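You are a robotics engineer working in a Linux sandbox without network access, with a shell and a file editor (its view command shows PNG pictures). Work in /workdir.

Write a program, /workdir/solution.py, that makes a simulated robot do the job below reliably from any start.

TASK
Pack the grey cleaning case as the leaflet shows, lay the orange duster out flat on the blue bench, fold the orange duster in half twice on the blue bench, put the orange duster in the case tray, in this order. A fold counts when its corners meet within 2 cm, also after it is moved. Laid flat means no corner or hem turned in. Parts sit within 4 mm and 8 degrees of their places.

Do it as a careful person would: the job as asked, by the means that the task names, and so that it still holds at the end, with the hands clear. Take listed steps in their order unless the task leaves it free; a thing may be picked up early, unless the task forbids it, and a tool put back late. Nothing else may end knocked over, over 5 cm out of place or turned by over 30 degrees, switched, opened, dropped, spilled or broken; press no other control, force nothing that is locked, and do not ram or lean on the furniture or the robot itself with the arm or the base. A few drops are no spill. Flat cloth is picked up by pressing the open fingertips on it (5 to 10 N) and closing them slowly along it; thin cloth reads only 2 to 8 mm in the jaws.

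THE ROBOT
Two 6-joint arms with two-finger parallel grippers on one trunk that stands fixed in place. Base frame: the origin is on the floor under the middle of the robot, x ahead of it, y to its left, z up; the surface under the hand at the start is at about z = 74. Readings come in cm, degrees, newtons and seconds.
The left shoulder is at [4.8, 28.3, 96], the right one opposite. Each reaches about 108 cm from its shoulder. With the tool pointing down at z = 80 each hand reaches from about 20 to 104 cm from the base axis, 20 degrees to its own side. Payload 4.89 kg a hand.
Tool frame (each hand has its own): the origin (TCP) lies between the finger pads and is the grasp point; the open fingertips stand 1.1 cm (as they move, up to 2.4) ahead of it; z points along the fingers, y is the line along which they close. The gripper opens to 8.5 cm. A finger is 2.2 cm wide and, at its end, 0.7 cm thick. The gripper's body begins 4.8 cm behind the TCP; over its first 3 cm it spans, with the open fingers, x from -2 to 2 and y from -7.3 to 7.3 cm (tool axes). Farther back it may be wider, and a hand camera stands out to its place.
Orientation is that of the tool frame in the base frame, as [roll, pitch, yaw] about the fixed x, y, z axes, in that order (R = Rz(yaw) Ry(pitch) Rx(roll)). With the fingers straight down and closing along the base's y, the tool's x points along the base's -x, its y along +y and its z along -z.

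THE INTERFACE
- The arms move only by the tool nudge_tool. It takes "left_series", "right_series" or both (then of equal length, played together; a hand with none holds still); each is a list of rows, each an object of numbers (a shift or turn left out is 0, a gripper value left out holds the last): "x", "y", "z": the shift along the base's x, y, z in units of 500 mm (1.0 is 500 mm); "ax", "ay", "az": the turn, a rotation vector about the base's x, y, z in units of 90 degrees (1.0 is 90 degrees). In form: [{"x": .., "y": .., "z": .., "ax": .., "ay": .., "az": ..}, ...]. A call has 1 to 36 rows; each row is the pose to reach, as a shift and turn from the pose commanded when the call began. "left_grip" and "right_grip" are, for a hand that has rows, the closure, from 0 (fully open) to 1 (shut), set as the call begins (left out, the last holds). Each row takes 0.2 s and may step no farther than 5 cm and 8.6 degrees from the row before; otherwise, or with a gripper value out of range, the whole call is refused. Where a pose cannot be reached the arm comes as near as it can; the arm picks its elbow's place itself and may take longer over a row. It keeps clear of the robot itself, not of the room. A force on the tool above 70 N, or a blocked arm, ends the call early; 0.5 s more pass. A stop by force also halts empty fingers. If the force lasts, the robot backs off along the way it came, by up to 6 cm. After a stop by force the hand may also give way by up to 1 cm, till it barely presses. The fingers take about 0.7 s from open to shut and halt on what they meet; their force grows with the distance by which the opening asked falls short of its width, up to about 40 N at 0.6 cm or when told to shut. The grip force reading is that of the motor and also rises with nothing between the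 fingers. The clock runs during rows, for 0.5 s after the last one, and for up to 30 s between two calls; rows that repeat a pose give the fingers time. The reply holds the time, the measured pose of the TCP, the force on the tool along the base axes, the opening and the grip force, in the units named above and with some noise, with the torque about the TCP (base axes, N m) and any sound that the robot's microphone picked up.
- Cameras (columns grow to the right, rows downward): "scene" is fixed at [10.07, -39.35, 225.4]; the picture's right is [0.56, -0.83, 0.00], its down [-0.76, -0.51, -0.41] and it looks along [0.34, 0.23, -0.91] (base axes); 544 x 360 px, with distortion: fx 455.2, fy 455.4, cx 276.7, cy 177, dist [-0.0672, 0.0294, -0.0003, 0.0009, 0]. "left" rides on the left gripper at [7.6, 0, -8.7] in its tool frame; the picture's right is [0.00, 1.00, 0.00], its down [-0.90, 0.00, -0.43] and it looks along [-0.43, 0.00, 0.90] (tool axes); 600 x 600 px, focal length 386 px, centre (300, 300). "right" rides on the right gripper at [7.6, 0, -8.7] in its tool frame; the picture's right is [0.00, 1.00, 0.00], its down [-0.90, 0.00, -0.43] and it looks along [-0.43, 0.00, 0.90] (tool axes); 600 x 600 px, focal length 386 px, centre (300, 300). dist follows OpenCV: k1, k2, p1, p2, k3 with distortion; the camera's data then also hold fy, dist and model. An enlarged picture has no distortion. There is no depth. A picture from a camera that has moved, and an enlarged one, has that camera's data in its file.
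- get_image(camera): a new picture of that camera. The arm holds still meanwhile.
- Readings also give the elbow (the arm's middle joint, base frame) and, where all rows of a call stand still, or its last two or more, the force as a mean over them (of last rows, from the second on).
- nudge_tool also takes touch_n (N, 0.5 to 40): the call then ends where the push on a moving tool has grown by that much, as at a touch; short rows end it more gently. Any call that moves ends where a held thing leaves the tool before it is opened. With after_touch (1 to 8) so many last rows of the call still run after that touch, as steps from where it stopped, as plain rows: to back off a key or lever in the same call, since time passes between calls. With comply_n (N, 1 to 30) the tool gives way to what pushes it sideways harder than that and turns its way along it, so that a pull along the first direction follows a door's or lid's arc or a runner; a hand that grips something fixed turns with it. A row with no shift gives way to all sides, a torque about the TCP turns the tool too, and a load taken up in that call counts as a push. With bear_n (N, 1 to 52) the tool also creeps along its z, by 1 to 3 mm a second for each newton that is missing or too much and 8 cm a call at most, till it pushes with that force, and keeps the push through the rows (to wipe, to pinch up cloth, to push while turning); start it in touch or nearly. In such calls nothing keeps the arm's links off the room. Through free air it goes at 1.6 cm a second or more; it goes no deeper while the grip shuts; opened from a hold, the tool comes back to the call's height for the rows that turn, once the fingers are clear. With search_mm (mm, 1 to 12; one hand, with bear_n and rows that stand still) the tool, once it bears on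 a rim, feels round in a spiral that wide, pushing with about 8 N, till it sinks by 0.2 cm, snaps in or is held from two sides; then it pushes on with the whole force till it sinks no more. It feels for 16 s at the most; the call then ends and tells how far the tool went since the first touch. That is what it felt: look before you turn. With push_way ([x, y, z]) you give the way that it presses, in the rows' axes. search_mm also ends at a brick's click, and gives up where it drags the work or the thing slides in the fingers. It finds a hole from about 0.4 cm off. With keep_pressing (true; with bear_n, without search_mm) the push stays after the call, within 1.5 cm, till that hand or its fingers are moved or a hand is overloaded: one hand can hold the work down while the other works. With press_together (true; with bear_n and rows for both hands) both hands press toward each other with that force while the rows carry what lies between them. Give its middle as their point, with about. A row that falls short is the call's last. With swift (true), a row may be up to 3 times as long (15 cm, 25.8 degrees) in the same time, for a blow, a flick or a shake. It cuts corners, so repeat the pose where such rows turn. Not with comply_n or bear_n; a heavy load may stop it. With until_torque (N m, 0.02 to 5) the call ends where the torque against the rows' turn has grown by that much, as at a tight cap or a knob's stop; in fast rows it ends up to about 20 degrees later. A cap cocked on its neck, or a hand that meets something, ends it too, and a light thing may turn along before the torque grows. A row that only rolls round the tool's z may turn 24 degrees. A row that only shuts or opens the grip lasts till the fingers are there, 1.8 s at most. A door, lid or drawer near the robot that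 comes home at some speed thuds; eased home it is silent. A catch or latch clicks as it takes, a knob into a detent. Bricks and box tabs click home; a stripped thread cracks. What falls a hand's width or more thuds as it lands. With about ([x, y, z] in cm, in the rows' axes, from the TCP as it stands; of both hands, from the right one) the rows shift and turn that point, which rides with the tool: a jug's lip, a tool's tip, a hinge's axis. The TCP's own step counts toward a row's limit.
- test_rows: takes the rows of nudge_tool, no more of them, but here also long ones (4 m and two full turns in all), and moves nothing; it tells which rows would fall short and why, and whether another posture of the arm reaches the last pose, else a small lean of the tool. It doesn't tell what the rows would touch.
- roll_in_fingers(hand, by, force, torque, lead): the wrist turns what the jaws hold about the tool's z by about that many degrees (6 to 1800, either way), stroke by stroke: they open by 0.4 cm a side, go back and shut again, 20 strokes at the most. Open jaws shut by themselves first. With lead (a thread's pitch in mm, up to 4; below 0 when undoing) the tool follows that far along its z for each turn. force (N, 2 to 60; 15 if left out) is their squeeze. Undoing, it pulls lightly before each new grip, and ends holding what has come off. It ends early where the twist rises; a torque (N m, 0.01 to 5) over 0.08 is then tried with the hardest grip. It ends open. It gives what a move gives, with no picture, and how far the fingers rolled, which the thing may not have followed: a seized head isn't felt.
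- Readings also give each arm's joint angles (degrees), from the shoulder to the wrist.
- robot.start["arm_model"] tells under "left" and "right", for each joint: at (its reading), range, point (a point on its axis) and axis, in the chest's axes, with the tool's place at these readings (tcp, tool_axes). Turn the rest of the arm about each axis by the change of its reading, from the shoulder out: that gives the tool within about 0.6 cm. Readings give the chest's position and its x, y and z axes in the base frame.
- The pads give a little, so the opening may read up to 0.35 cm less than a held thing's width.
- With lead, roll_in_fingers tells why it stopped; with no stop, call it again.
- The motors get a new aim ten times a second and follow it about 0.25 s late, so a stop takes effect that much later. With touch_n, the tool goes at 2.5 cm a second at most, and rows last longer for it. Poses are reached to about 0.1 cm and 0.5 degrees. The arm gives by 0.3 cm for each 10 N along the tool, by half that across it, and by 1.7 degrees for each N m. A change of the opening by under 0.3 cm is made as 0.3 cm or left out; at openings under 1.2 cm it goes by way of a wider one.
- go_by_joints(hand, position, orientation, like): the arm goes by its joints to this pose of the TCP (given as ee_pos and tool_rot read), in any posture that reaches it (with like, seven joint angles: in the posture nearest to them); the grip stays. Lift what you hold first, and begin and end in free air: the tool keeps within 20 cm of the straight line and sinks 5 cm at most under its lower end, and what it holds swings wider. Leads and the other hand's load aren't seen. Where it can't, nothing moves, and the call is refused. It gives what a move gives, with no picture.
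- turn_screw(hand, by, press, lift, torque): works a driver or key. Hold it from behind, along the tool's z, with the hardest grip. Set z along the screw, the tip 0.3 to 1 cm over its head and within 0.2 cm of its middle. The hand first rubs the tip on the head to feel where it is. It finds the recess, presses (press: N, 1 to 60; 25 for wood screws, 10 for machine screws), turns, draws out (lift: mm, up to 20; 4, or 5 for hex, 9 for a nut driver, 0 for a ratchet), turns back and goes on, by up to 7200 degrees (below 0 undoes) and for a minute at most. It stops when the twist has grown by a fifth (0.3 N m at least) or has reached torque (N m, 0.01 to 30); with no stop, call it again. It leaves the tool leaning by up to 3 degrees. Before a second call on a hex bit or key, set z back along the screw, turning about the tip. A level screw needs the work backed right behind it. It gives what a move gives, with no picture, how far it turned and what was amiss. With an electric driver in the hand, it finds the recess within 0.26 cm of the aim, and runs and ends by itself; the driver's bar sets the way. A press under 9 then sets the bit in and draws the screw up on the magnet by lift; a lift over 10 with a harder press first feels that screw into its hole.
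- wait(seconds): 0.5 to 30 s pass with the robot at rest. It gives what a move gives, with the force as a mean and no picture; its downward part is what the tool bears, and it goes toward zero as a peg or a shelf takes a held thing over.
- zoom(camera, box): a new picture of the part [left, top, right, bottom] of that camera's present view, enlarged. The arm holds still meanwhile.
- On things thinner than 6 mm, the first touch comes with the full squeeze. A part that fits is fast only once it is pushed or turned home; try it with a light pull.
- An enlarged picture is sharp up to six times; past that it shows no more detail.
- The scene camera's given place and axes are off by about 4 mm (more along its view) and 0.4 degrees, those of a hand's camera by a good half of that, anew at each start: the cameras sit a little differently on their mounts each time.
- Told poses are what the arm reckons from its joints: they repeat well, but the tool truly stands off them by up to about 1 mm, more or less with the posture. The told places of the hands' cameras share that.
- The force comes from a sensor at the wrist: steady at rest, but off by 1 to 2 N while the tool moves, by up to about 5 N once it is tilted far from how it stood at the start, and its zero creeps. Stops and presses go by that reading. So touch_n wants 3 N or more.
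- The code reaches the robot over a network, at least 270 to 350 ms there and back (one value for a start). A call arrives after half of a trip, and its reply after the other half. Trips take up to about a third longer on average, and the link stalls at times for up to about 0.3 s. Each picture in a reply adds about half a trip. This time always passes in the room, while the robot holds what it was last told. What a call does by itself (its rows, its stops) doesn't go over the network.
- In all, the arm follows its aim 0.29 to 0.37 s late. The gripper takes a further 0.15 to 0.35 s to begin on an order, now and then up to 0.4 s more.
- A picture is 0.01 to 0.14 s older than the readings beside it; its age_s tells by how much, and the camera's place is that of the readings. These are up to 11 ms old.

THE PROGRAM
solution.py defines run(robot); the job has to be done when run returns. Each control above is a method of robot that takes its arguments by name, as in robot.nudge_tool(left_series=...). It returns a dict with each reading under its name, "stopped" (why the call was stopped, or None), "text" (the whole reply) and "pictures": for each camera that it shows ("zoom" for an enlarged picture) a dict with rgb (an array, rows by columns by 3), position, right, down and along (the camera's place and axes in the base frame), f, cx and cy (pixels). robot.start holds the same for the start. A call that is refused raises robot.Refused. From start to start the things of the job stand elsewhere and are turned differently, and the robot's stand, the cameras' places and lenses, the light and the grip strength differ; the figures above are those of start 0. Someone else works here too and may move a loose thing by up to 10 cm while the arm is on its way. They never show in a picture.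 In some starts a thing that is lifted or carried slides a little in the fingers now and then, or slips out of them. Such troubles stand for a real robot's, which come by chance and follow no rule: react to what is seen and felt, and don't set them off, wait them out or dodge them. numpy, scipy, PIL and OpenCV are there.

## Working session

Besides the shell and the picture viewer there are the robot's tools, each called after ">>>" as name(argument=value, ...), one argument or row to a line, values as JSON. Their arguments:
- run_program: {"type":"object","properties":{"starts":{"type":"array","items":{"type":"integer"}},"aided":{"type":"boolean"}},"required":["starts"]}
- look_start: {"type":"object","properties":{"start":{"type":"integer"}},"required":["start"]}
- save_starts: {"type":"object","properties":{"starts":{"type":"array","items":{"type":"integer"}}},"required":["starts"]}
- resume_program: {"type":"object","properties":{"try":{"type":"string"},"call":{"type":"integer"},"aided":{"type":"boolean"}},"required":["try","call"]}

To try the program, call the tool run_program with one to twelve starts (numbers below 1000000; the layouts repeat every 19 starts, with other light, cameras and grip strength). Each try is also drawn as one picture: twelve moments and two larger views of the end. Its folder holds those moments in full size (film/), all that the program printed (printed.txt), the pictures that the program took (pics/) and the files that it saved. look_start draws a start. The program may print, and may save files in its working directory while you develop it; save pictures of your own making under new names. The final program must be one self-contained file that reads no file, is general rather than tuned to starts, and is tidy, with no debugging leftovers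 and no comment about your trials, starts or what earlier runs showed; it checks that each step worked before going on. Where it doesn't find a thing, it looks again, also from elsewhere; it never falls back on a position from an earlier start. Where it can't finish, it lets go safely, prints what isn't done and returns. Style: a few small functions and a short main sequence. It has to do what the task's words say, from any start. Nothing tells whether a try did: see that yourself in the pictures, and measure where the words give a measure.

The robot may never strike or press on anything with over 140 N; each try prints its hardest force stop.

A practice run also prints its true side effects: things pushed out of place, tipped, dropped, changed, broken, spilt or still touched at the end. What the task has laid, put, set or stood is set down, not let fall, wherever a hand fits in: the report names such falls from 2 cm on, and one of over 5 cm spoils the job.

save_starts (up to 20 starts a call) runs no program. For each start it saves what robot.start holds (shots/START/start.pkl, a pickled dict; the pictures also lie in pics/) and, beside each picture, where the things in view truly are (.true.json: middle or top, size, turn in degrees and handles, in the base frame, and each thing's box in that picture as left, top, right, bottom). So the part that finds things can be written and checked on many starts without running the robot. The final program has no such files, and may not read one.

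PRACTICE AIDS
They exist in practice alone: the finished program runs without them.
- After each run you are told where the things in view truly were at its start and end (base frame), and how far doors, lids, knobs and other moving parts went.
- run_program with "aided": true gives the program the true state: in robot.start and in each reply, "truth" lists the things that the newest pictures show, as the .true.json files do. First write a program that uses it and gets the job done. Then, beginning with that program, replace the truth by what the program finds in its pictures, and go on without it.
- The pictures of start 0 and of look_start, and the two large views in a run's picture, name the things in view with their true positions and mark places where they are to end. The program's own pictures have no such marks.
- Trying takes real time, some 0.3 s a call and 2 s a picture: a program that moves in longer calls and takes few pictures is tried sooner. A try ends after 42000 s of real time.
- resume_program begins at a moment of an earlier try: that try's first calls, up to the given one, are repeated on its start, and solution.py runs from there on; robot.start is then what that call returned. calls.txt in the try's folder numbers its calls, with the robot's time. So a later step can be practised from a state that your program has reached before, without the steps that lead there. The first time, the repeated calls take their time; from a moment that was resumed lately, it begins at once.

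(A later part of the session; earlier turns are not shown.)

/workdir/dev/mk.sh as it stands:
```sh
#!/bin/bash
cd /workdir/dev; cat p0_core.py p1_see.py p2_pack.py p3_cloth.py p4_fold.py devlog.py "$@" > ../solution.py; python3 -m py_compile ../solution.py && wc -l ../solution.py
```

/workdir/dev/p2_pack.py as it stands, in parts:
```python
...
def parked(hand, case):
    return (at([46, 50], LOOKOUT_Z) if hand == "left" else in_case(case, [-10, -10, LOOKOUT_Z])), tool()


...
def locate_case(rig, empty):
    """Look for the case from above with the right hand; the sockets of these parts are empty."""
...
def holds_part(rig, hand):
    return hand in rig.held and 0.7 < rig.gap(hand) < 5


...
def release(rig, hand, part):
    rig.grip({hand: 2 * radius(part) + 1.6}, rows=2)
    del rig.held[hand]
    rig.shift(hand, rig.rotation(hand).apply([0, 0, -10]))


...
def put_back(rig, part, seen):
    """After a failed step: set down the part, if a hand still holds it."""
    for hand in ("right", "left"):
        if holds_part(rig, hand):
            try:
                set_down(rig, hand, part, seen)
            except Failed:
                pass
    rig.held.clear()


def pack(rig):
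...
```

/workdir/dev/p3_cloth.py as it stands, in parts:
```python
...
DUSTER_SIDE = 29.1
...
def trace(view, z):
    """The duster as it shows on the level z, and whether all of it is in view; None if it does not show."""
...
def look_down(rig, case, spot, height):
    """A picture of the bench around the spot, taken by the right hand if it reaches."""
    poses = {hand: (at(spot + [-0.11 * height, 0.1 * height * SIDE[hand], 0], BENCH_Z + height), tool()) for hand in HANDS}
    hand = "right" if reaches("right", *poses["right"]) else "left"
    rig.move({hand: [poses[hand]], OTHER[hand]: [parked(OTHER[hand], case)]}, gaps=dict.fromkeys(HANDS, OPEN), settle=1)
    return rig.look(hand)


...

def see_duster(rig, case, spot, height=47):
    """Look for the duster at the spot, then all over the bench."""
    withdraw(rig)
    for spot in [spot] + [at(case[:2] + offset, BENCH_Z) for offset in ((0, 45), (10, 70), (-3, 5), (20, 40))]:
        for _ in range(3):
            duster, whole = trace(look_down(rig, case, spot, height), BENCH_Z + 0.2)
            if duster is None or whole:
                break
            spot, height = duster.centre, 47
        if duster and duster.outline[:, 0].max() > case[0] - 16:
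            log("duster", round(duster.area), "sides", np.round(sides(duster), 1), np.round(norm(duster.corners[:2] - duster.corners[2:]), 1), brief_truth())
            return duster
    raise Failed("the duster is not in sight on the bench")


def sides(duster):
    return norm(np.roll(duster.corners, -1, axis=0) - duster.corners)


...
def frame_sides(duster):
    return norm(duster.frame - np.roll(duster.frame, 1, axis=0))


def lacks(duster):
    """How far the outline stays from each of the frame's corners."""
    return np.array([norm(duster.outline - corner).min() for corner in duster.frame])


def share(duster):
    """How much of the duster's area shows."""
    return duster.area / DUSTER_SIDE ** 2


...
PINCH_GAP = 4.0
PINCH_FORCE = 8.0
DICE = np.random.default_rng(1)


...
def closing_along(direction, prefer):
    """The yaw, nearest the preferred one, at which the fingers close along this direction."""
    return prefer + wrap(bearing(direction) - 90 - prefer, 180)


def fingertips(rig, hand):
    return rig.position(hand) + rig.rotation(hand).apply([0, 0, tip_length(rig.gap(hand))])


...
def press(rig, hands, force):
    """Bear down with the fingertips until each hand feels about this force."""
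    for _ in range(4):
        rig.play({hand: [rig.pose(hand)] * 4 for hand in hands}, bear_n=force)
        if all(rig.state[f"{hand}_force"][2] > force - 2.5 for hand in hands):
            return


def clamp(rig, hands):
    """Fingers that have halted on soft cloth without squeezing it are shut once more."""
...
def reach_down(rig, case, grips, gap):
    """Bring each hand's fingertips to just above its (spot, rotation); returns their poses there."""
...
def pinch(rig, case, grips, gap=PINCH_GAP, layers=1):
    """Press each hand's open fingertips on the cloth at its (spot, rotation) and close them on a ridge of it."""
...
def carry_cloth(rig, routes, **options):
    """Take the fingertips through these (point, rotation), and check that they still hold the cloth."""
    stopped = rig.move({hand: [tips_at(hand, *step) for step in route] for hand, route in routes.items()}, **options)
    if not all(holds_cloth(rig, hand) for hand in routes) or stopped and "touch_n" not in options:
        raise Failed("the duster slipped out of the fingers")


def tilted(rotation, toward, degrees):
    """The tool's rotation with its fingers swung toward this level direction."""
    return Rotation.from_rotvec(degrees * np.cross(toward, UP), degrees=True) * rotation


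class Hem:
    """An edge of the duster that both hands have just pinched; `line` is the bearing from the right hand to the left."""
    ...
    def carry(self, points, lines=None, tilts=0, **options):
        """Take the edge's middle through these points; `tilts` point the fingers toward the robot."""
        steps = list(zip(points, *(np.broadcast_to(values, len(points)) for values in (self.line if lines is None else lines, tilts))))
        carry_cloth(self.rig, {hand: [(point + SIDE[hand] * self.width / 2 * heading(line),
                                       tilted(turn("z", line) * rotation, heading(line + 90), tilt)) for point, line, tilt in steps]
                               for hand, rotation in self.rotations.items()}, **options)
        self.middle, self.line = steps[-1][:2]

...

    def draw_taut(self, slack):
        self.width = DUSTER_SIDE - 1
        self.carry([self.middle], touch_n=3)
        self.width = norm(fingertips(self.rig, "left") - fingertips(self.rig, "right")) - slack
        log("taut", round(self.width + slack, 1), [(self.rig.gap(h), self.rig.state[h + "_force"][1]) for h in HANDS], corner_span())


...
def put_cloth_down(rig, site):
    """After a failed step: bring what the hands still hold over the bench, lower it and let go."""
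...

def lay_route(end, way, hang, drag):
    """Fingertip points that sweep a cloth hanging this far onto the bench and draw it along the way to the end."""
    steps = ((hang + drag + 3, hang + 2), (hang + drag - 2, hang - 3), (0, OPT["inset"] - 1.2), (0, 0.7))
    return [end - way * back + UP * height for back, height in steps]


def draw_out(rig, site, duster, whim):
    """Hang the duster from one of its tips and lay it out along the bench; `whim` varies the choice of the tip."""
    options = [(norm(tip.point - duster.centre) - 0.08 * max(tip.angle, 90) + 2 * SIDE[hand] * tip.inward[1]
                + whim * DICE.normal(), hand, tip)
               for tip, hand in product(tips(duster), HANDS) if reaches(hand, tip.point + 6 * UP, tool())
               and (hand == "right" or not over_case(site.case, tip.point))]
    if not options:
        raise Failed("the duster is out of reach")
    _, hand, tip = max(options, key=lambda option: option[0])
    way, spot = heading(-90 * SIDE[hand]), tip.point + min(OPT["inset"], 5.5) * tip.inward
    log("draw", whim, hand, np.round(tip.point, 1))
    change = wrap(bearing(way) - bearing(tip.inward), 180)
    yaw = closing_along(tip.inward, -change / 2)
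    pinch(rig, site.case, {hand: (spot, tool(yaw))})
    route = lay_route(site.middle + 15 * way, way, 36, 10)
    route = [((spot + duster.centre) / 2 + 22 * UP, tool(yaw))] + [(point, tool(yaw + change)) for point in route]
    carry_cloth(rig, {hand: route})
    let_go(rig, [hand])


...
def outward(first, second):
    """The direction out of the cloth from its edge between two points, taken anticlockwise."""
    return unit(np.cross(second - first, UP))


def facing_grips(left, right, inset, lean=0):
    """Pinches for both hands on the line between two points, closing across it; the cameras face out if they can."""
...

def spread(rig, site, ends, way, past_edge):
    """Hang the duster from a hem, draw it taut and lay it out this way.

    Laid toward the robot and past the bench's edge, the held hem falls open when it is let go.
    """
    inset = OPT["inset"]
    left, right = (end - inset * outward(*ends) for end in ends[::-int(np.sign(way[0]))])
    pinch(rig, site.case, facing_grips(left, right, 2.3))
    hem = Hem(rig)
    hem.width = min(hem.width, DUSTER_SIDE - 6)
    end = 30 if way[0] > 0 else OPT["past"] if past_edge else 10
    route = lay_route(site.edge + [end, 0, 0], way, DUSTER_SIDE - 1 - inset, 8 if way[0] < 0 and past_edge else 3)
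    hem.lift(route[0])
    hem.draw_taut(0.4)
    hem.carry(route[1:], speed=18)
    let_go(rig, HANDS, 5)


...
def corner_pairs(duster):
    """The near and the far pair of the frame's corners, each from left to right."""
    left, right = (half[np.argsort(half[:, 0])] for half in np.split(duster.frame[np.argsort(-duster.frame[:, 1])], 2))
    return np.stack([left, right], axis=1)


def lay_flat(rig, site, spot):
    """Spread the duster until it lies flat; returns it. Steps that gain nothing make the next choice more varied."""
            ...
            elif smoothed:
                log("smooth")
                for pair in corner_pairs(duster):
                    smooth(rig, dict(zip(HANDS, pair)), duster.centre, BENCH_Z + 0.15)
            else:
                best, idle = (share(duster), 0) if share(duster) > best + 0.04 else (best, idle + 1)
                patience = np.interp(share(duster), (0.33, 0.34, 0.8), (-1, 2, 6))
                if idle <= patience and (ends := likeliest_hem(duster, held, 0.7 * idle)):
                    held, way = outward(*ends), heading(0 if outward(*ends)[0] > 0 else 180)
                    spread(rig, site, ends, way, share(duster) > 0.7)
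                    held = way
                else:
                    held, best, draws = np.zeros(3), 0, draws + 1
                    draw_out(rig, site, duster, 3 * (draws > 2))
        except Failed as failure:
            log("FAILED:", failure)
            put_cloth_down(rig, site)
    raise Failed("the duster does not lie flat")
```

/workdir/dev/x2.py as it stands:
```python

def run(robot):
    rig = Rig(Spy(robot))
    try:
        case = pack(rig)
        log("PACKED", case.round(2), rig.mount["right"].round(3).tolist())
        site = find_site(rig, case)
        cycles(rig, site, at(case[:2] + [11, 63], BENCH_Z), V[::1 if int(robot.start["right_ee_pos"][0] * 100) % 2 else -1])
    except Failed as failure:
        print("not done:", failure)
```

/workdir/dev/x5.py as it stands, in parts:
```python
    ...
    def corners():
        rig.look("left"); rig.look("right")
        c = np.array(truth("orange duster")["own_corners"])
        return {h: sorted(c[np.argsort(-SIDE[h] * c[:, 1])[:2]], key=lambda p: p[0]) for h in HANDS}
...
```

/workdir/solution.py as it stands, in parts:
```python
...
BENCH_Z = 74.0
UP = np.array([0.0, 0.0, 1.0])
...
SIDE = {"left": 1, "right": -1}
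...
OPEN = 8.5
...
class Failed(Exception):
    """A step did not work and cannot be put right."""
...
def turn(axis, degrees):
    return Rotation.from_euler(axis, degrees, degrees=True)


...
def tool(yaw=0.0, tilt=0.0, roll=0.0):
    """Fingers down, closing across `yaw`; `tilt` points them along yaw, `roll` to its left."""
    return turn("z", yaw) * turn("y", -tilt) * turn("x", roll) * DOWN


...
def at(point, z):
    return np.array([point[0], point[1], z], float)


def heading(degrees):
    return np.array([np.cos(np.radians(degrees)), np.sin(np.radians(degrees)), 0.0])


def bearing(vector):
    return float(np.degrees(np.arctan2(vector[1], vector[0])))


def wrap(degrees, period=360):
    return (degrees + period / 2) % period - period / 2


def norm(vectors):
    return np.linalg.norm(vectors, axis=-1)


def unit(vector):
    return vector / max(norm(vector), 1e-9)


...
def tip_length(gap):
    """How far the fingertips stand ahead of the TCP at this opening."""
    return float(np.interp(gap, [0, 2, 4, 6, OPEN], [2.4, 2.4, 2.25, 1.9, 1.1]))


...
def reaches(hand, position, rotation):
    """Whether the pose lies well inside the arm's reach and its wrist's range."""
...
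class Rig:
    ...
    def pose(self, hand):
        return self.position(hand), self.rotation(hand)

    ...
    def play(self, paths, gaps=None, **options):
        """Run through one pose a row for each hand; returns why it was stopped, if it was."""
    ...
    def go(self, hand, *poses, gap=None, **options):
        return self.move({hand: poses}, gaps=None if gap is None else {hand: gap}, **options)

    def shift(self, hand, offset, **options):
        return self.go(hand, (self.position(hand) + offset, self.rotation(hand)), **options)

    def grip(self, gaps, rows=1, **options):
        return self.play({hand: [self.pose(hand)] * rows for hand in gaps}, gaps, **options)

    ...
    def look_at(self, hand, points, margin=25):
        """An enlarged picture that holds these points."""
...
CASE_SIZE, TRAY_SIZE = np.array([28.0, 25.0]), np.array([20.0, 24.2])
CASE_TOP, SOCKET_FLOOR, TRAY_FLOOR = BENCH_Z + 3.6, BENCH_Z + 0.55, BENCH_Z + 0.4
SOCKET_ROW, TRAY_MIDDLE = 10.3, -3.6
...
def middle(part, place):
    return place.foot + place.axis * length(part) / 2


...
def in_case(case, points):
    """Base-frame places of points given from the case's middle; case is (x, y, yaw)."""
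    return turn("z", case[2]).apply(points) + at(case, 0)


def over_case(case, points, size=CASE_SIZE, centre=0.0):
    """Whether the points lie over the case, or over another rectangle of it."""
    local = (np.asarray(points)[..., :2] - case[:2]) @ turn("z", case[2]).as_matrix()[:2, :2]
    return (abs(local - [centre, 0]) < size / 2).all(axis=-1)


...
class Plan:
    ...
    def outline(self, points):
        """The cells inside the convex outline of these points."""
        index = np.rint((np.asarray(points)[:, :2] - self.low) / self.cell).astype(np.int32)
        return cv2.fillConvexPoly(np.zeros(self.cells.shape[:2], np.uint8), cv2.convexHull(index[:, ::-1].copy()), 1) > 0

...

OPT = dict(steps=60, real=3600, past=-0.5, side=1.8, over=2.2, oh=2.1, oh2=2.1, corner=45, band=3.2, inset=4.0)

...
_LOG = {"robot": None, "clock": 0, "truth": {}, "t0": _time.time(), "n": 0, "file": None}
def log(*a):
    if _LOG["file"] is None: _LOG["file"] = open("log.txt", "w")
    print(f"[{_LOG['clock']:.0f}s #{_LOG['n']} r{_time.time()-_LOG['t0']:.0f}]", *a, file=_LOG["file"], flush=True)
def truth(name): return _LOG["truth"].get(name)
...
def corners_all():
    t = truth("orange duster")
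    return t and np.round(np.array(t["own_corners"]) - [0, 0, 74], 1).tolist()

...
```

```bash
cd /workdir/dev; sed -n 188,364p p1_see.py
```

```text
def rim_contrast(view, case, parts, width):
    """How much lighter the case is just outside the sockets' rims than just inside."""
    points, outward = socket_rims(parts)
    outer, inner = (view.sample(view.grey, in_case(case, points + sign * width * outward), 1) for sign in (1, -1))
    usable = (view.sample(view.colours, in_case(case, points + width * outward)) != UNSEEN) & (inner > 0)
    return float(np.mean(np.clip((outer - inner) / (outer + 5), -0.3, 0.3) * usable))


def rim_edges(view, case, parts):
    """Pixels at which the sockets' rims show, with the rim points they belong to."""
    points, outward = socket_rims(parts)
    steps = np.arange(-0.25, 0.251, 0.01)
    lines = in_case(case, (points[:, None] + steps[:, None] * outward[:, None]).reshape(-1, 3))
    lines = lines.reshape(len(points), -1, 3)
    grey = view.sample(view.grey, lines, 1)
    rise = (grey[:, 10:] - grey[:, :-10]) / (grey[:, -8:].mean(axis=1, keepdims=True) + 5)
    peak = rise.max(axis=1, keepdims=True)
    weights = np.maximum(rise - 0.7 * peak, 0) + 1e-9
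    offsets = weights @ steps[5:-5] / weights.sum(axis=1)
    good = (peak[:, 0] > 0.09) & (peak[:, 0] < 0.75) & (abs(offsets) < 0.17)
    good &= (view.sample(view.colours, lines) != UNSEEN).all(axis=1)
    return view.pixels(in_case(case, points + offsets[:, None] * outward))[good], points[good], outward[good]


def rim_errors(view, edges, case):
    pixels, points, outward = edges
    seen = view.on_level(pixels, CASE_TOP)
    return np.sum((seen - in_case(case, points)) * turn("z", case[2]).apply(outward), axis=1)


def fit_case(view, guess, parts, span=1.5):
    """The case's place from the rims of these parts' empty sockets, and the rims' contrast."""
    pivot = np.array([SOCKET_ROW, np.mean([part.socket for part in parts]), 0])
    start = in_case(guess, pivot)[:2]

    def placed(values):
        return np.array([*(values[:2] - turn("z", values[2]).apply(pivot)[:2]), values[2]])

    shifts = np.arange(-span, span + 0.01, 0.25)
    grid = [np.array([*start, guess[2]]) + (x, y, 0) for x, y in product(shifts, shifts)]
    values = max(grid, key=lambda trial: rim_contrast(view, placed(trial), parts, 0.2))
    turning = 1.5 if len(parts) > 1 else 0
    for width in (0.2, 0.1):
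        _, values = climb(lambda trial: rim_contrast(view, placed(trial), parts, width),
                          values, [width, width, turning], 2)
    for _ in range(2):
        edges = rim_edges(view, placed(values), parts)
        if len(edges[0]) < 8:
            return guess, 0.0
        values = least_squares(lambda trial: np.append(rim_errors(view, edges, placed(trial)),
                                                       0.03 * (trial[2] - guess[2])),
                               values, loss="soft_l1", f_scale=0.02).x
    return placed(values), rim_contrast(view, placed(values), parts, 0.1)


def calibrate(views, case):
    """The camera's true mounting and the case's place, from the sockets seen from several poses."""
    edges = [rim_edges(view, fit_case(view, case, PARTS)[0], PARTS) for view in views]

    def errors(values):
        for view in views:
            view.remount(values[:6])
        misses = np.concatenate([rim_errors(view, edge, values[6:]) for view, edge in zip(views, edges)])
        return np.append(0.05 * np.arctan(misses / 0.05), 0.25 * values[:6])

    fit = least_squares(errors, [0] * 6 + [*case])
    log("calibration", np.round(fit.x, 3), np.std(fit.fun), np.mean(fit.fun), len(fit.fun))
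    return fit.x[:6], fit.x[6:]


class Plan:
    """A grid of cells on a level plane, to lay pictures out as seen from above."""

    def __init__(self, low=(20, -85), high=(110, 80), cell=0.5):
        self.low, self.cell = np.array(low, float), cell
        self.cells = np.stack(np.meshgrid(*(np.arange(a, b, cell) for a, b in zip(low, high)), indexing="ij"), axis=-1)

    def points(self, z):
        return np.dstack([self.cells, np.full(self.cells.shape[:2], z)])

    def colours(self, views, z):
        return np.array([view.sample(view.colours, self.points(z)) for view in views])

    def value(self, image, points):
        index = np.clip(np.rint((np.asarray(points)[..., :2] - self.low) / self.cell), 0, np.array(image.shape) - 1)
        return image[tuple(np.moveaxis(index.astype(int), -1, 0))]

    def outline(self, points):
        """The cells inside the convex outline of these points."""
        index = np.rint((np.asarray(points)[:, :2] - self.low) / self.cell).astype(np.int32)
        return cv2.fillConvexPoly(np.zeros(self.cells.shape[:2], np.uint8), cv2.convexHull(index[:, ::-1].copy()), 1) > 0

    def opened(self, mask, size):
        """The mask without what is narrower than size."""
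        return cv2.morphologyEx(mask.astype(np.uint8), cv2.MORPH_OPEN, np.ones((int(size / self.cell) | 1,) * 2)) > 0

    def distance(self, mask):
        """How far each cell is from the mask."""
        return distance_transform_edt(~mask) * self.cell if mask.any() else np.full(mask.shape, 99.0)


def largest(mask):
    """The largest connected patch of the mask."""
    count, labels, stats, _ = cv2.connectedComponentsWithStats(mask.astype(np.uint8))
    return labels == 1 + np.argmax(stats[1:, cv2.CC_STAT_AREA]) if count > 1 else mask


def find_case(view):
    """The case's rough place from a picture that shows all of it, or None."""
    plan = Plan(cell=0.4)
    colours = plan.colours([view], CASE_TOP - 1)[0]
    offsets = Plan((-22, -22), (22.2, 22.2), plan.cell).cells
    fits = []
    for yaw in range(-40, 41, 2):
        inside, around = (over_case(np.array([0, 0, yaw]), offsets, CASE_SIZE + extra) for extra in (0.5, 4))
        seen, dark, seen_around, bare = (
            cv2.filter2D(mask.astype(np.float32), -1, zone / zone.sum()) for mask, zone in (
                (colours != UNSEEN, inside), (np.isin(colours, (DARK, GREY)), inside),
                (colours != UNSEEN, around & ~inside), (colours == BENCH, around & ~inside)))
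        merit = dark / np.maximum(seen, 0.85) * bare / np.maximum(seen_around, 0.7)
        fits.append((merit.max(), *plan.cells.reshape(-1, 2)[np.argmax(merit)], yaw))
    log("find case", np.round(max(fits), 2))
    return np.array(max(fits)[1:]) if max(fits)[0] > 0.55 else None


def mark_case(view, case):
    """Tell the case's plain grey from the darker things on it."""
    plain = (view.colours == DARK) & over_case(case, view.ground(CASE_TOP - 1), CASE_SIZE + 1)
    if plain.any():
        view.colours[plain & (view.grey > 0.68 * np.median(view.grey[plain]))] = GREY


class Survey:
    """The bench top, the loose parts on it and the room around them, from pictures taken high up."""

    def __init__(self, views, case, parts):
        self.plan = plan = Plan()
        self.case = case
        bare = (plan.colours(views, BENCH_Z) == BENCH).any(axis=0)
        top = plan.outline(plan.cells[largest(plan.opened(bare, 2.5)) | over_case(case, plan.cells, CASE_SIZE + 6)])
        self.inside = plan.distance(~top) - plan.distance(top)
        self.walls = over_case(case, plan.cells) & ~over_case(case, plan.cells, TRAY_SIZE - 0.6, TRAY_MIDDLE)
        self.places = {part: seat(case, part) for part in PARTS if part not in parts}
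        for view in views:
            self.tidy(view, None)
        for part in parts:
            score, place = find_part(views, part, lambda point: plan.value(self.inside, point) > -1.5)
            if score > 0.43:
                self.places[part] = place
                for view in views:
                    blank_out(view, part, place)
        covered = ~bare & (plan.colours(views, BENCH_Z) != UNSEEN).any(axis=0)
        self.taken = plan.opened(covered & (self.inside > 1) & ~over_case(case, plan.cells, CASE_SIZE + 4), 1.5)

    def tidy(self, view, wanted):
        """Hide in a picture the room beyond the bench, the duster and the known parts but the wanted one."""
        beyond = self.plan.value(self.inside, view.ground(BENCH_Z)) < 0.8
        view.colours[beyond & np.isin(view.colours, (DARK, BROWN, WHITE, ORANGE))] = UNSEEN
        kernel = np.ones((int(view.focal / (view.position[2] - BENCH_Z)) * 2 + 1,) * 2, np.uint8)
        duster = cv2.dilate(cv2.erode((view.colours == ORANGE).astype(np.uint8), kernel), kernel, iterations=2)
        view.colours[(duster > 0) & np.isin(view.colours, (ORANGE, BROWN))] = BENCH
        mark_case(view, self.case)
        for part in self.places.keys() - {wanted}:
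            blank_out(view, part, self.places[part])
        return view

    def footprint(self, part):
        return self.plan.outline(np.concatenate(solids(part, self.places[part])))

    def room(self, part, low=False):
        """How far each cell is from the things other than this part; `low` counts the case's walls too."""
        taken = self.taken | self.walls & low
        for other in self.places.keys() - {part}:
            taken |= self.footprint(other)
        return self.plan.distance(taken)
```

```bash
cd /workdir/dev; cat > p4_fold.py <<'E'


# ---------------------------------------------------------------- folding

OPT = dict(steps=60, real=3600, oh2=3.0, last=(0.9, 4))
# The frames of the duster folded once and twice.
STRIP, SQUARE = (14.7, 29.9), (14.9, 15.1)


def is_folded(duster, size):
    """Whether the outline is a full rectangle of this size, as it is when the corners meet."""
    return abs(np.sort(frame_sides(duster)[:2]) - size).max() < 0.8 and lacks(duster).max() < 1.6


def side_middles(duster, toward):
    """The middles of the side that lies farthest this way and of the opposite one."""
    middles = (duster.corners + np.roll(duster.corners, -1, axis=0)) / 2
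    return np.roll(middles, -np.argmax(middles @ toward), axis=0)[::2]


def fold_once(rig, site, duster):
    """Lift the duster by its middle line and lay its hanging halves back over the bench's edge."""
    pinch(rig, site.case, facing_grips(*side_middles(duster, heading(90)), 1.8))
    hem, edge, hang = Hem(rig), at([site.edge[0], site.case[1] + 40], BENCH_Z), (DUSTER_SIDE - PINCH_GAP) / 2
    hem.carry([at(hem.middle, BENCH_Z + 16)], speed=14)
    hem.draw_taut()
    hem.carry([edge + [-3, 0, 16], edge + [-3, 0, hang - 2.2]], 90, settle=2)
    log("hang", [rig.gap(h) for h in HANDS], corners_all())
    arc = [edge + (hang - 2.2) * turn("y", -angle).apply(heading(0)) for angle in (80, 55, 35, 18)]
    hem.carry(arc + [edge + [hang + 1.5, 0, 1]], tilts=[10, 22, 33, 40, 40], speed=10, settle=1)
    rig.grip(dict.fromkeys(HANDS, 2.5), rows=2)
    return see_duster(rig, site.case, edge + [9, 0, 0], 38)


def turn_strip(rig, site, duster):
    """Press on the duster and turn it lengthwise, with one end out over the bench's edge."""
    for _ in range(3):
        left, right = side_middles(duster, heading(45))
        aside = 4 * unit(np.cross(UP, left - right))
        reach_down(rig, site.case, facing_grips(left + aside, right - aside, 5.5), 2.5)
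        press(rig, HANDS, SLIDING_FORCE)
        hem = Hem(rig)
        end = at([site.edge[0] + norm(left - right) / 2 - 2.1, max(site.case[1] + 36, 0)], hem.middle[2])
        lines = hem.line - bearing(left - right) * np.array([0, 0.25, 0.5, 0.75, 1, 1])
        hem.carry([end + [4.5, 0, 0]] * 5 + [end], lines, speed=8, bear_n=SLIDING_FORCE)
        duster = see_duster(rig, site.case, end, 38)
        beyond = site.edge[0] - corner_pairs(duster)[0, :, 0]
        log("beyond", beyond.round(1))
        if abs(beyond - 2.2).max() < 1:
            return duster
    raise Failed("the duster's end is not over the bench's edge")


def take_overhang(rig, site, grips, inward, advance):
    """Take what overhangs the bench's edge by its faces, lifting it with the lower finger; returns the fingers' tilt.

    Each hand's grip is (a point of the overhang, the upright tool's rotation).
    """
    tilt = 15 + 0.55 * site.edge[0]
    closing = turn("z", bearing(inward)).apply(turn("y", -tilt).apply(heading(0)))

    def move(steps, gap, **options):
        routes = {hand: [parked(hand, site.case)] * len(steps) for hand in HANDS}
        for hand, (point, upright) in grips.items():
            rotation = tilted(upright, inward, tilt)
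            rim = at(point, BENCH_Z) + (site.edge[0] - point[0]) * inward
            position = rim + gap / 2 * closing - rotation.apply([0, 0, tip_length(gap)])
            routes[hand] = [(position - back * inward + height * UP, rotation) for back, height in steps]
        if rig.move(routes, **options):
            raise Failed("the hands do not get to the duster's edge")

    low = 1.1 - OPEN * closing[2]
    move([(1, 14), (4, 4), (3.6, 0), (2, low)], OPEN, settle=1)
    lift = [(0.6, low), (0.6, -2.2), (0.85, -0.6), (0.4, 0.4)] + [(-0.1, 0.8), (-0.7, 0.9)] * advance
    move(lift, OPEN, speed=4)
    for gap in np.linspace(OPEN, 0, 8)[1:]:
        move(lift[-1:], gap, gaps=dict.fromkeys(grips, gap))
    clamp(rig, grips)
    log("clamped", [(rig.gap(hand), rig.state[hand + "_gripper_force"]) for hand in grips], corners_all())
    return tilt


def fold_again(rig, site, duster):
    """Take the overhanging end near its corners and lay it on the other end."""
    near, far = corner_pairs(duster)
    span = np.mean(far - near, axis=0)
    inward = unit(span)
    across = np.cross(UP, inward)
    grips = {hand: (corner - inset * SIDE[hand] * across, tool(bearing(inward) - 90 * SIDE[hand], 13))
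             for hand, corner, inset in zip(HANDS, near, (3.2, 1.5))}
    tilt = take_overhang(rig, site, grips, inward, False)
    hem = Hem(rig)
    start = at(hem.middle, BENCH_Z)
    end = start + span - 2 * ((start - near.mean(axis=0)) @ inward) * inward
    tilt = next((more for more in tilt + np.arange(40, 0, -5) if all(
        reaches(hand, end + 6 * SIDE[hand] * across - rotation.apply([0, 0, tip_length(0)]), rotation)
        for hand in HANDS for rotation in [tilted(rig.rotation(hand), -inward, more)])), tilt)
    log("back", round(tilt), corners_all())
    arch = ((0.1, 4), (0.3, 9.5), (0.5, 12), (OPT["last"][0] - 0.2, 9.5), OPT["last"])
    hem.carry([start + part * (end - start) + height * UP for part, height in arch],
              tilts=tilt * np.array([0.1, 0.3, 0.5, 0.8, 1]), speed=12)
    log("above", corners_all())
    hem.carry([end + 0.9 * UP], tilts=tilt, speed=6, settle=1)
    log("down", np.round(end, 1), np.round(far, 1).tolist())
    rig.grip(dict.fromkeys(HANDS, 2.0), rows=2)
    return see_duster(rig, site.case, end - 6 * inward, 28)


def slide_to_edge(rig, site, duster):
    """Press on the folded duster and turn its loose corners out over the bench's edge."""
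    for toward in (45, 180, 180):
        out = duster.frame[np.argmax(duster.frame @ heading(toward))] - duster.centre
        change = wrap(180 - bearing(out))
        yaw = closing_along(out, -change / 2)
        reach_down(rig, site.case, {"right": (duster.centre, tool(yaw))}, 7)
        press(rig, ["right"], SLIDING_FORCE)
        end = np.array([site.edge[0] + norm(out) - OPT["oh2"], *rig.position("right")[1:]])
        rig.go("right", *((end + [back, 0, 0], tool(yaw + change)) for back in (4, 0)), speed=8, bear_n=SLIDING_FORCE)
        duster = see_duster(rig, site.case, end, 30)
        log("beyond", round(site.edge[0] - duster.frame[:, 0].min(), 1))
        if abs(site.edge[0] - duster.frame[:, 0].min() - OPT["oh2"]) < 0.8:
            return duster
    raise Failed("the duster's corners are not over the bench's edge")


def stow(rig, site, duster):
    """Take the folded duster by its loose corners and lay it along the tray's diagonal."""
    case = locate_case(rig, [])
    log("case now", case, site.case.round(1))
    overhang = duster.outline[duster.outline[:, 0] < site.edge[0]].mean(axis=0)
    tilt = take_overhang(rig, site, {"right": (overhang, tool(90))}, heading(0), True)
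    start, way, upright = fingertips(rig, "right"), heading(case[2] + 135), tool(case[2] + 45)
    end = in_case(case, [TRAY_MIDDLE - 5.3, 6.5, TRAY_FLOOR])
    route = [(start + [4, 0, 10], tilted(tool(90), heading(0), tilt / 2)), (start + [11, 0, 23], tool(90)),
             *((end - back * way + height * UP, upright) for back, height in ((10, 23), (20, 23), (20, 18.5)))]
    carry_cloth(rig, {"right": route}, speed=14, settle=2)
    log("hanging", rig.gap("right"), corners_all())
    descent = ((16.5, 15.5, 12), (11, 12, 21), (5.5, 6.5, 30), (2.5, 2, 30), (0, 1.2, 30))
    route = [(end - back * way + height * UP, tilted(upright, -way, lean)) for back, height, lean in descent]
    carry_cloth(rig, {"right": route}, speed=10, settle=1)
    rig.grip({"right": 2.0}, rows=2)
    duster = see_duster(rig, case, in_case(case, [TRAY_MIDDLE, 0, TRAY_FLOOR]), 28, TRAY_FLOOR)
    if not over_case(case, duster.outline, TRAY_SIZE, TRAY_MIDDLE).all():
        raise Failed("the duster does not lie within the tray")
    return duster
E
python3 - <<'E'
import re
s=open('p3_cloth.py').read()
def rep(a,b,n=1):
    global s
    assert s.count(a)>=1,a
    s=s.replace(a,b)
rep('''def see_duster(rig, case, spot, height=47):''','''def see_duster(rig, case, spot, height=47, level=BENCH_Z):''')
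rep('trace(look_down(rig, case, spot, height), BENCH_Z + 0.2)','trace(look_down(rig, case, spot, height), level + 0.2)')
rep('''PINCH_FORCE = 8.0
''','''PINCH_FORCE = 8.0
SLIDING_FORCE = 5.0
''')
rep('''    """Bear down with the fingertips until each hand feels about this force."""
    for _ in range(4):
        rig.play({hand: [rig.pose(hand)] * 4 for hand in hands}, bear_n=force)
        if all(rig.state[f"{hand}_force"][2] > force - 2.5 for hand in hands):''','''    """Bear down with the fingertips, from just above the cloth, until each hand feels most of this force."""
    free = {hand: min(rig.state[f"{hand}_force"][2], 2) for hand in hands}
    for _ in range(6):
        rig.play({hand: [rig.pose(hand)] * 4 for hand in hands}, bear_n=force)
        if all(rig.state[f"{hand}_force"][2] - free[hand] > force - 2.8 for hand in hands):''')
rep('''    def draw_taut(self, slack):
''','''    def draw_taut(self):
        """Part the hands until the edge pulls at them, and leave it a little slack from then on."""
''')
rep('fingertips(self.rig, "right")) - slack','fingertips(self.rig, "right")) - 0.4')
rep('round(self.width + slack, 1)','round(self.width + 0.4, 1)')
rep('hem.draw_taut(0.4)','hem.draw_taut()')
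rep('''def lay_route(end, way, hang, drag):
    """Fingertip points that sweep a cloth hanging this far onto the bench and draw it along the way to the end."""
    steps = ((hang + drag + 3, hang + 2), (hang + drag - 2, hang - 3), (0, OPT["inset"] - 1.2), (0, 0.7))''','''def lay_route(end, way, hang, drag, flap):
    """Fingertip points that sweep a cloth hanging this far onto the bench and draw it along the way to the end."""
    steps = ((hang + drag + 3, hang + 2), (hang + drag - 2, hang - 3), (0, flap - 1.2), (0, 0.7))''')
rep('''tip.point + min(OPT["inset"], 5.5) * tip.inward
''','''tip.point + 4 * tip.inward
    if over_case(site.case, spot):
        spot = in_case(site.case, [TRAY_MIDDLE - 2, 0, TRAY_FLOOR + 0.5])
''')
rep('lay_route(site.middle + 15 * way, way, 36, 10)','lay_route(site.middle + 15 * way, way, 36, 10, 4)')
rep('''def spread(rig, site, ends, way, past_edge):
    """Hang the duster from a hem, draw it taut and lay it out this way.

    Laid toward the robot and past the bench's edge, the held hem falls open when it is let go.
    """
    inset = OPT["inset"]
    left, right = (end - inset * outward(*ends) for end in ends[::-int(np.sign(way[0]))])''','''def spread(rig, site, duster, ends, way):
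    """Hang the duster from a hem, draw it taut and lay it out this way.

    Laid toward the robot and past the bench's edge, the held flap falls open when it is let go.
    """
    flap, past_edge = 6.2 if share(duster) > 0.6 else 4.0, share(duster) > 0.7 and way[0] < 0
    left, right = (end - flap * outward(*ends) for end in ends[::-int(np.sign(way[0]))])''')
rep('''    end = 30 if way[0] > 0 else OPT["past"] if past_edge else 10
    route = lay_route(site.edge + [end, 0, 0], way, DUSTER_SIDE - 1 - inset, 8 if way[0] < 0 and past_edge else 3)''','''    end = -1.2 if past_edge else 30 if way[0] > 0 else 10
    route = lay_route(site.edge + [end, 0, 0], way, DUSTER_SIDE - 1 - flap, 8 if past_edge else 3, flap)''')
rep('''                    held, way = outward(*ends), heading(0 if outward(*ends)[0] > 0 else 180)
                    spread(rig, site, ends, way, share(duster) > 0.7)''','''                    held, way = outward(*ends), heading(0 if outward(*ends)[0] > 0 else 180)
                    spread(rig, site, duster, ends, way)''')
open('p3_cloth.py','w').write(s)
s=open('p2_pack.py').read()
rep('''            except Failed:
                pass
''','''            except Failed:
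                if holds_part(rig, hand):
                    rig.shift(hand, -20 * UP, touch_n=3.5)
                    release(rig, hand, part)
''')
open('p2_pack.py','w').write(s)
E
cat > cyc.py <<'E'

def record(rig, stage, duster, cycle, size=None):
    if stage != "flat": rig.look_at("right", duster.corners, 20)
    t = truth("orange duster"); c = np.array(t["own_corners"])
    pairs = [(i, j) for i in range(4) for j in range(i) if norm(c[i] - c[j]) < 9]
    row = dict(cycle=cycle, stage=stage, call=_LOG["n"], opt=dict(OPT), corners=c.tolist(), top=t["top_z"], sides=sides(duster).round(1).tolist(), area=round(duster.area),
               seen=duster.corners[:, :2].round(2).tolist(), miss=round(max([float(norm(c[i] - c[j])) for i, j in pairs] + [0]), 1), pairs=len(pairs))
    with open("cycles.jsonl", "a") as f: f.write(_json.dumps(row) + "\n")
    log("REC", cycle, stage, str(row["miss"]) + ("" if size is None or is_folded(duster, size) else "!"), row["pairs"], corners_all(), frame_sides(duster)[:2].round(1), lacks(duster).round(1))
    return row

STAGES = (("one", fold_once, STRIP), ("turned", turn_strip, STRIP), ("two", fold_again, SQUARE), ("slid", slide_to_edge, SQUARE), ("tray", stow, SQUARE))

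def cycles(rig, site, spot, variants):
    for cycle, variant in enumerate(variants):
        OPT.update(variant); log("VARIANT", variant)
        duster = lay_flat(rig, site, spot)
        record(rig, "flat", duster, cycle)
        try:
            for name, step, size in STAGES:
                duster = step(rig, site, duster)
                row = record(rig, name, duster, cycle, size)
                if row["miss"] > 4: break
        except Failed as failure:
            log("FAILED:", failure)
            put_cloth_down(rig, site)
        spot = duster.centre
E
cat > v.py <<'E'
V = [dict(oh2=2.8, last=(0.9, 4)), dict(oh2=3.5, last=(0.97, 4.5))] * 3
E
sed -i 's/real=3600/real=3900/' p4_fold.py
./mk.sh cyc.py x2.py v.py; grep -n "OPT\[" p3_cloth.py; python3 - <<'E'
import ast,builtins
src=open('/workdir/solution.py').read(); t=ast.parse(src)
names={n.id for n in ast.walk(t) if isinstance(n,ast.Name) and isinstance(n.ctx,ast.Store)}|{n.name for n in ast.walk(t) if isinstance(n,(ast.FunctionDef,ast.ClassDef))}|{a.arg for n in ast.walk(t) if isinstance(n,ast.arguments) for a in n.args+n.kwonlyargs+[x for x in (n.vararg,n.kwarg) if x]}|{(a.asname or a.name).split('.')[0] for n in ast.walk(t) if isinstance(n,(ast.Import,ast.ImportFrom)) for a in n.names}|{n.name for n in ast.walk(t) if isinstance(n,ast.ExceptHandler)}|set(dir(builtins))
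print({n.id for n in ast.walk(t) if isinstance(n,ast.Name)}-names)
E
```

```text
1668 ../solution.py
354:    for _ in range(OPT["steps"]):
355:        if _time.time() - _LOG["t0"] > OPT["real"]: break
set()
```

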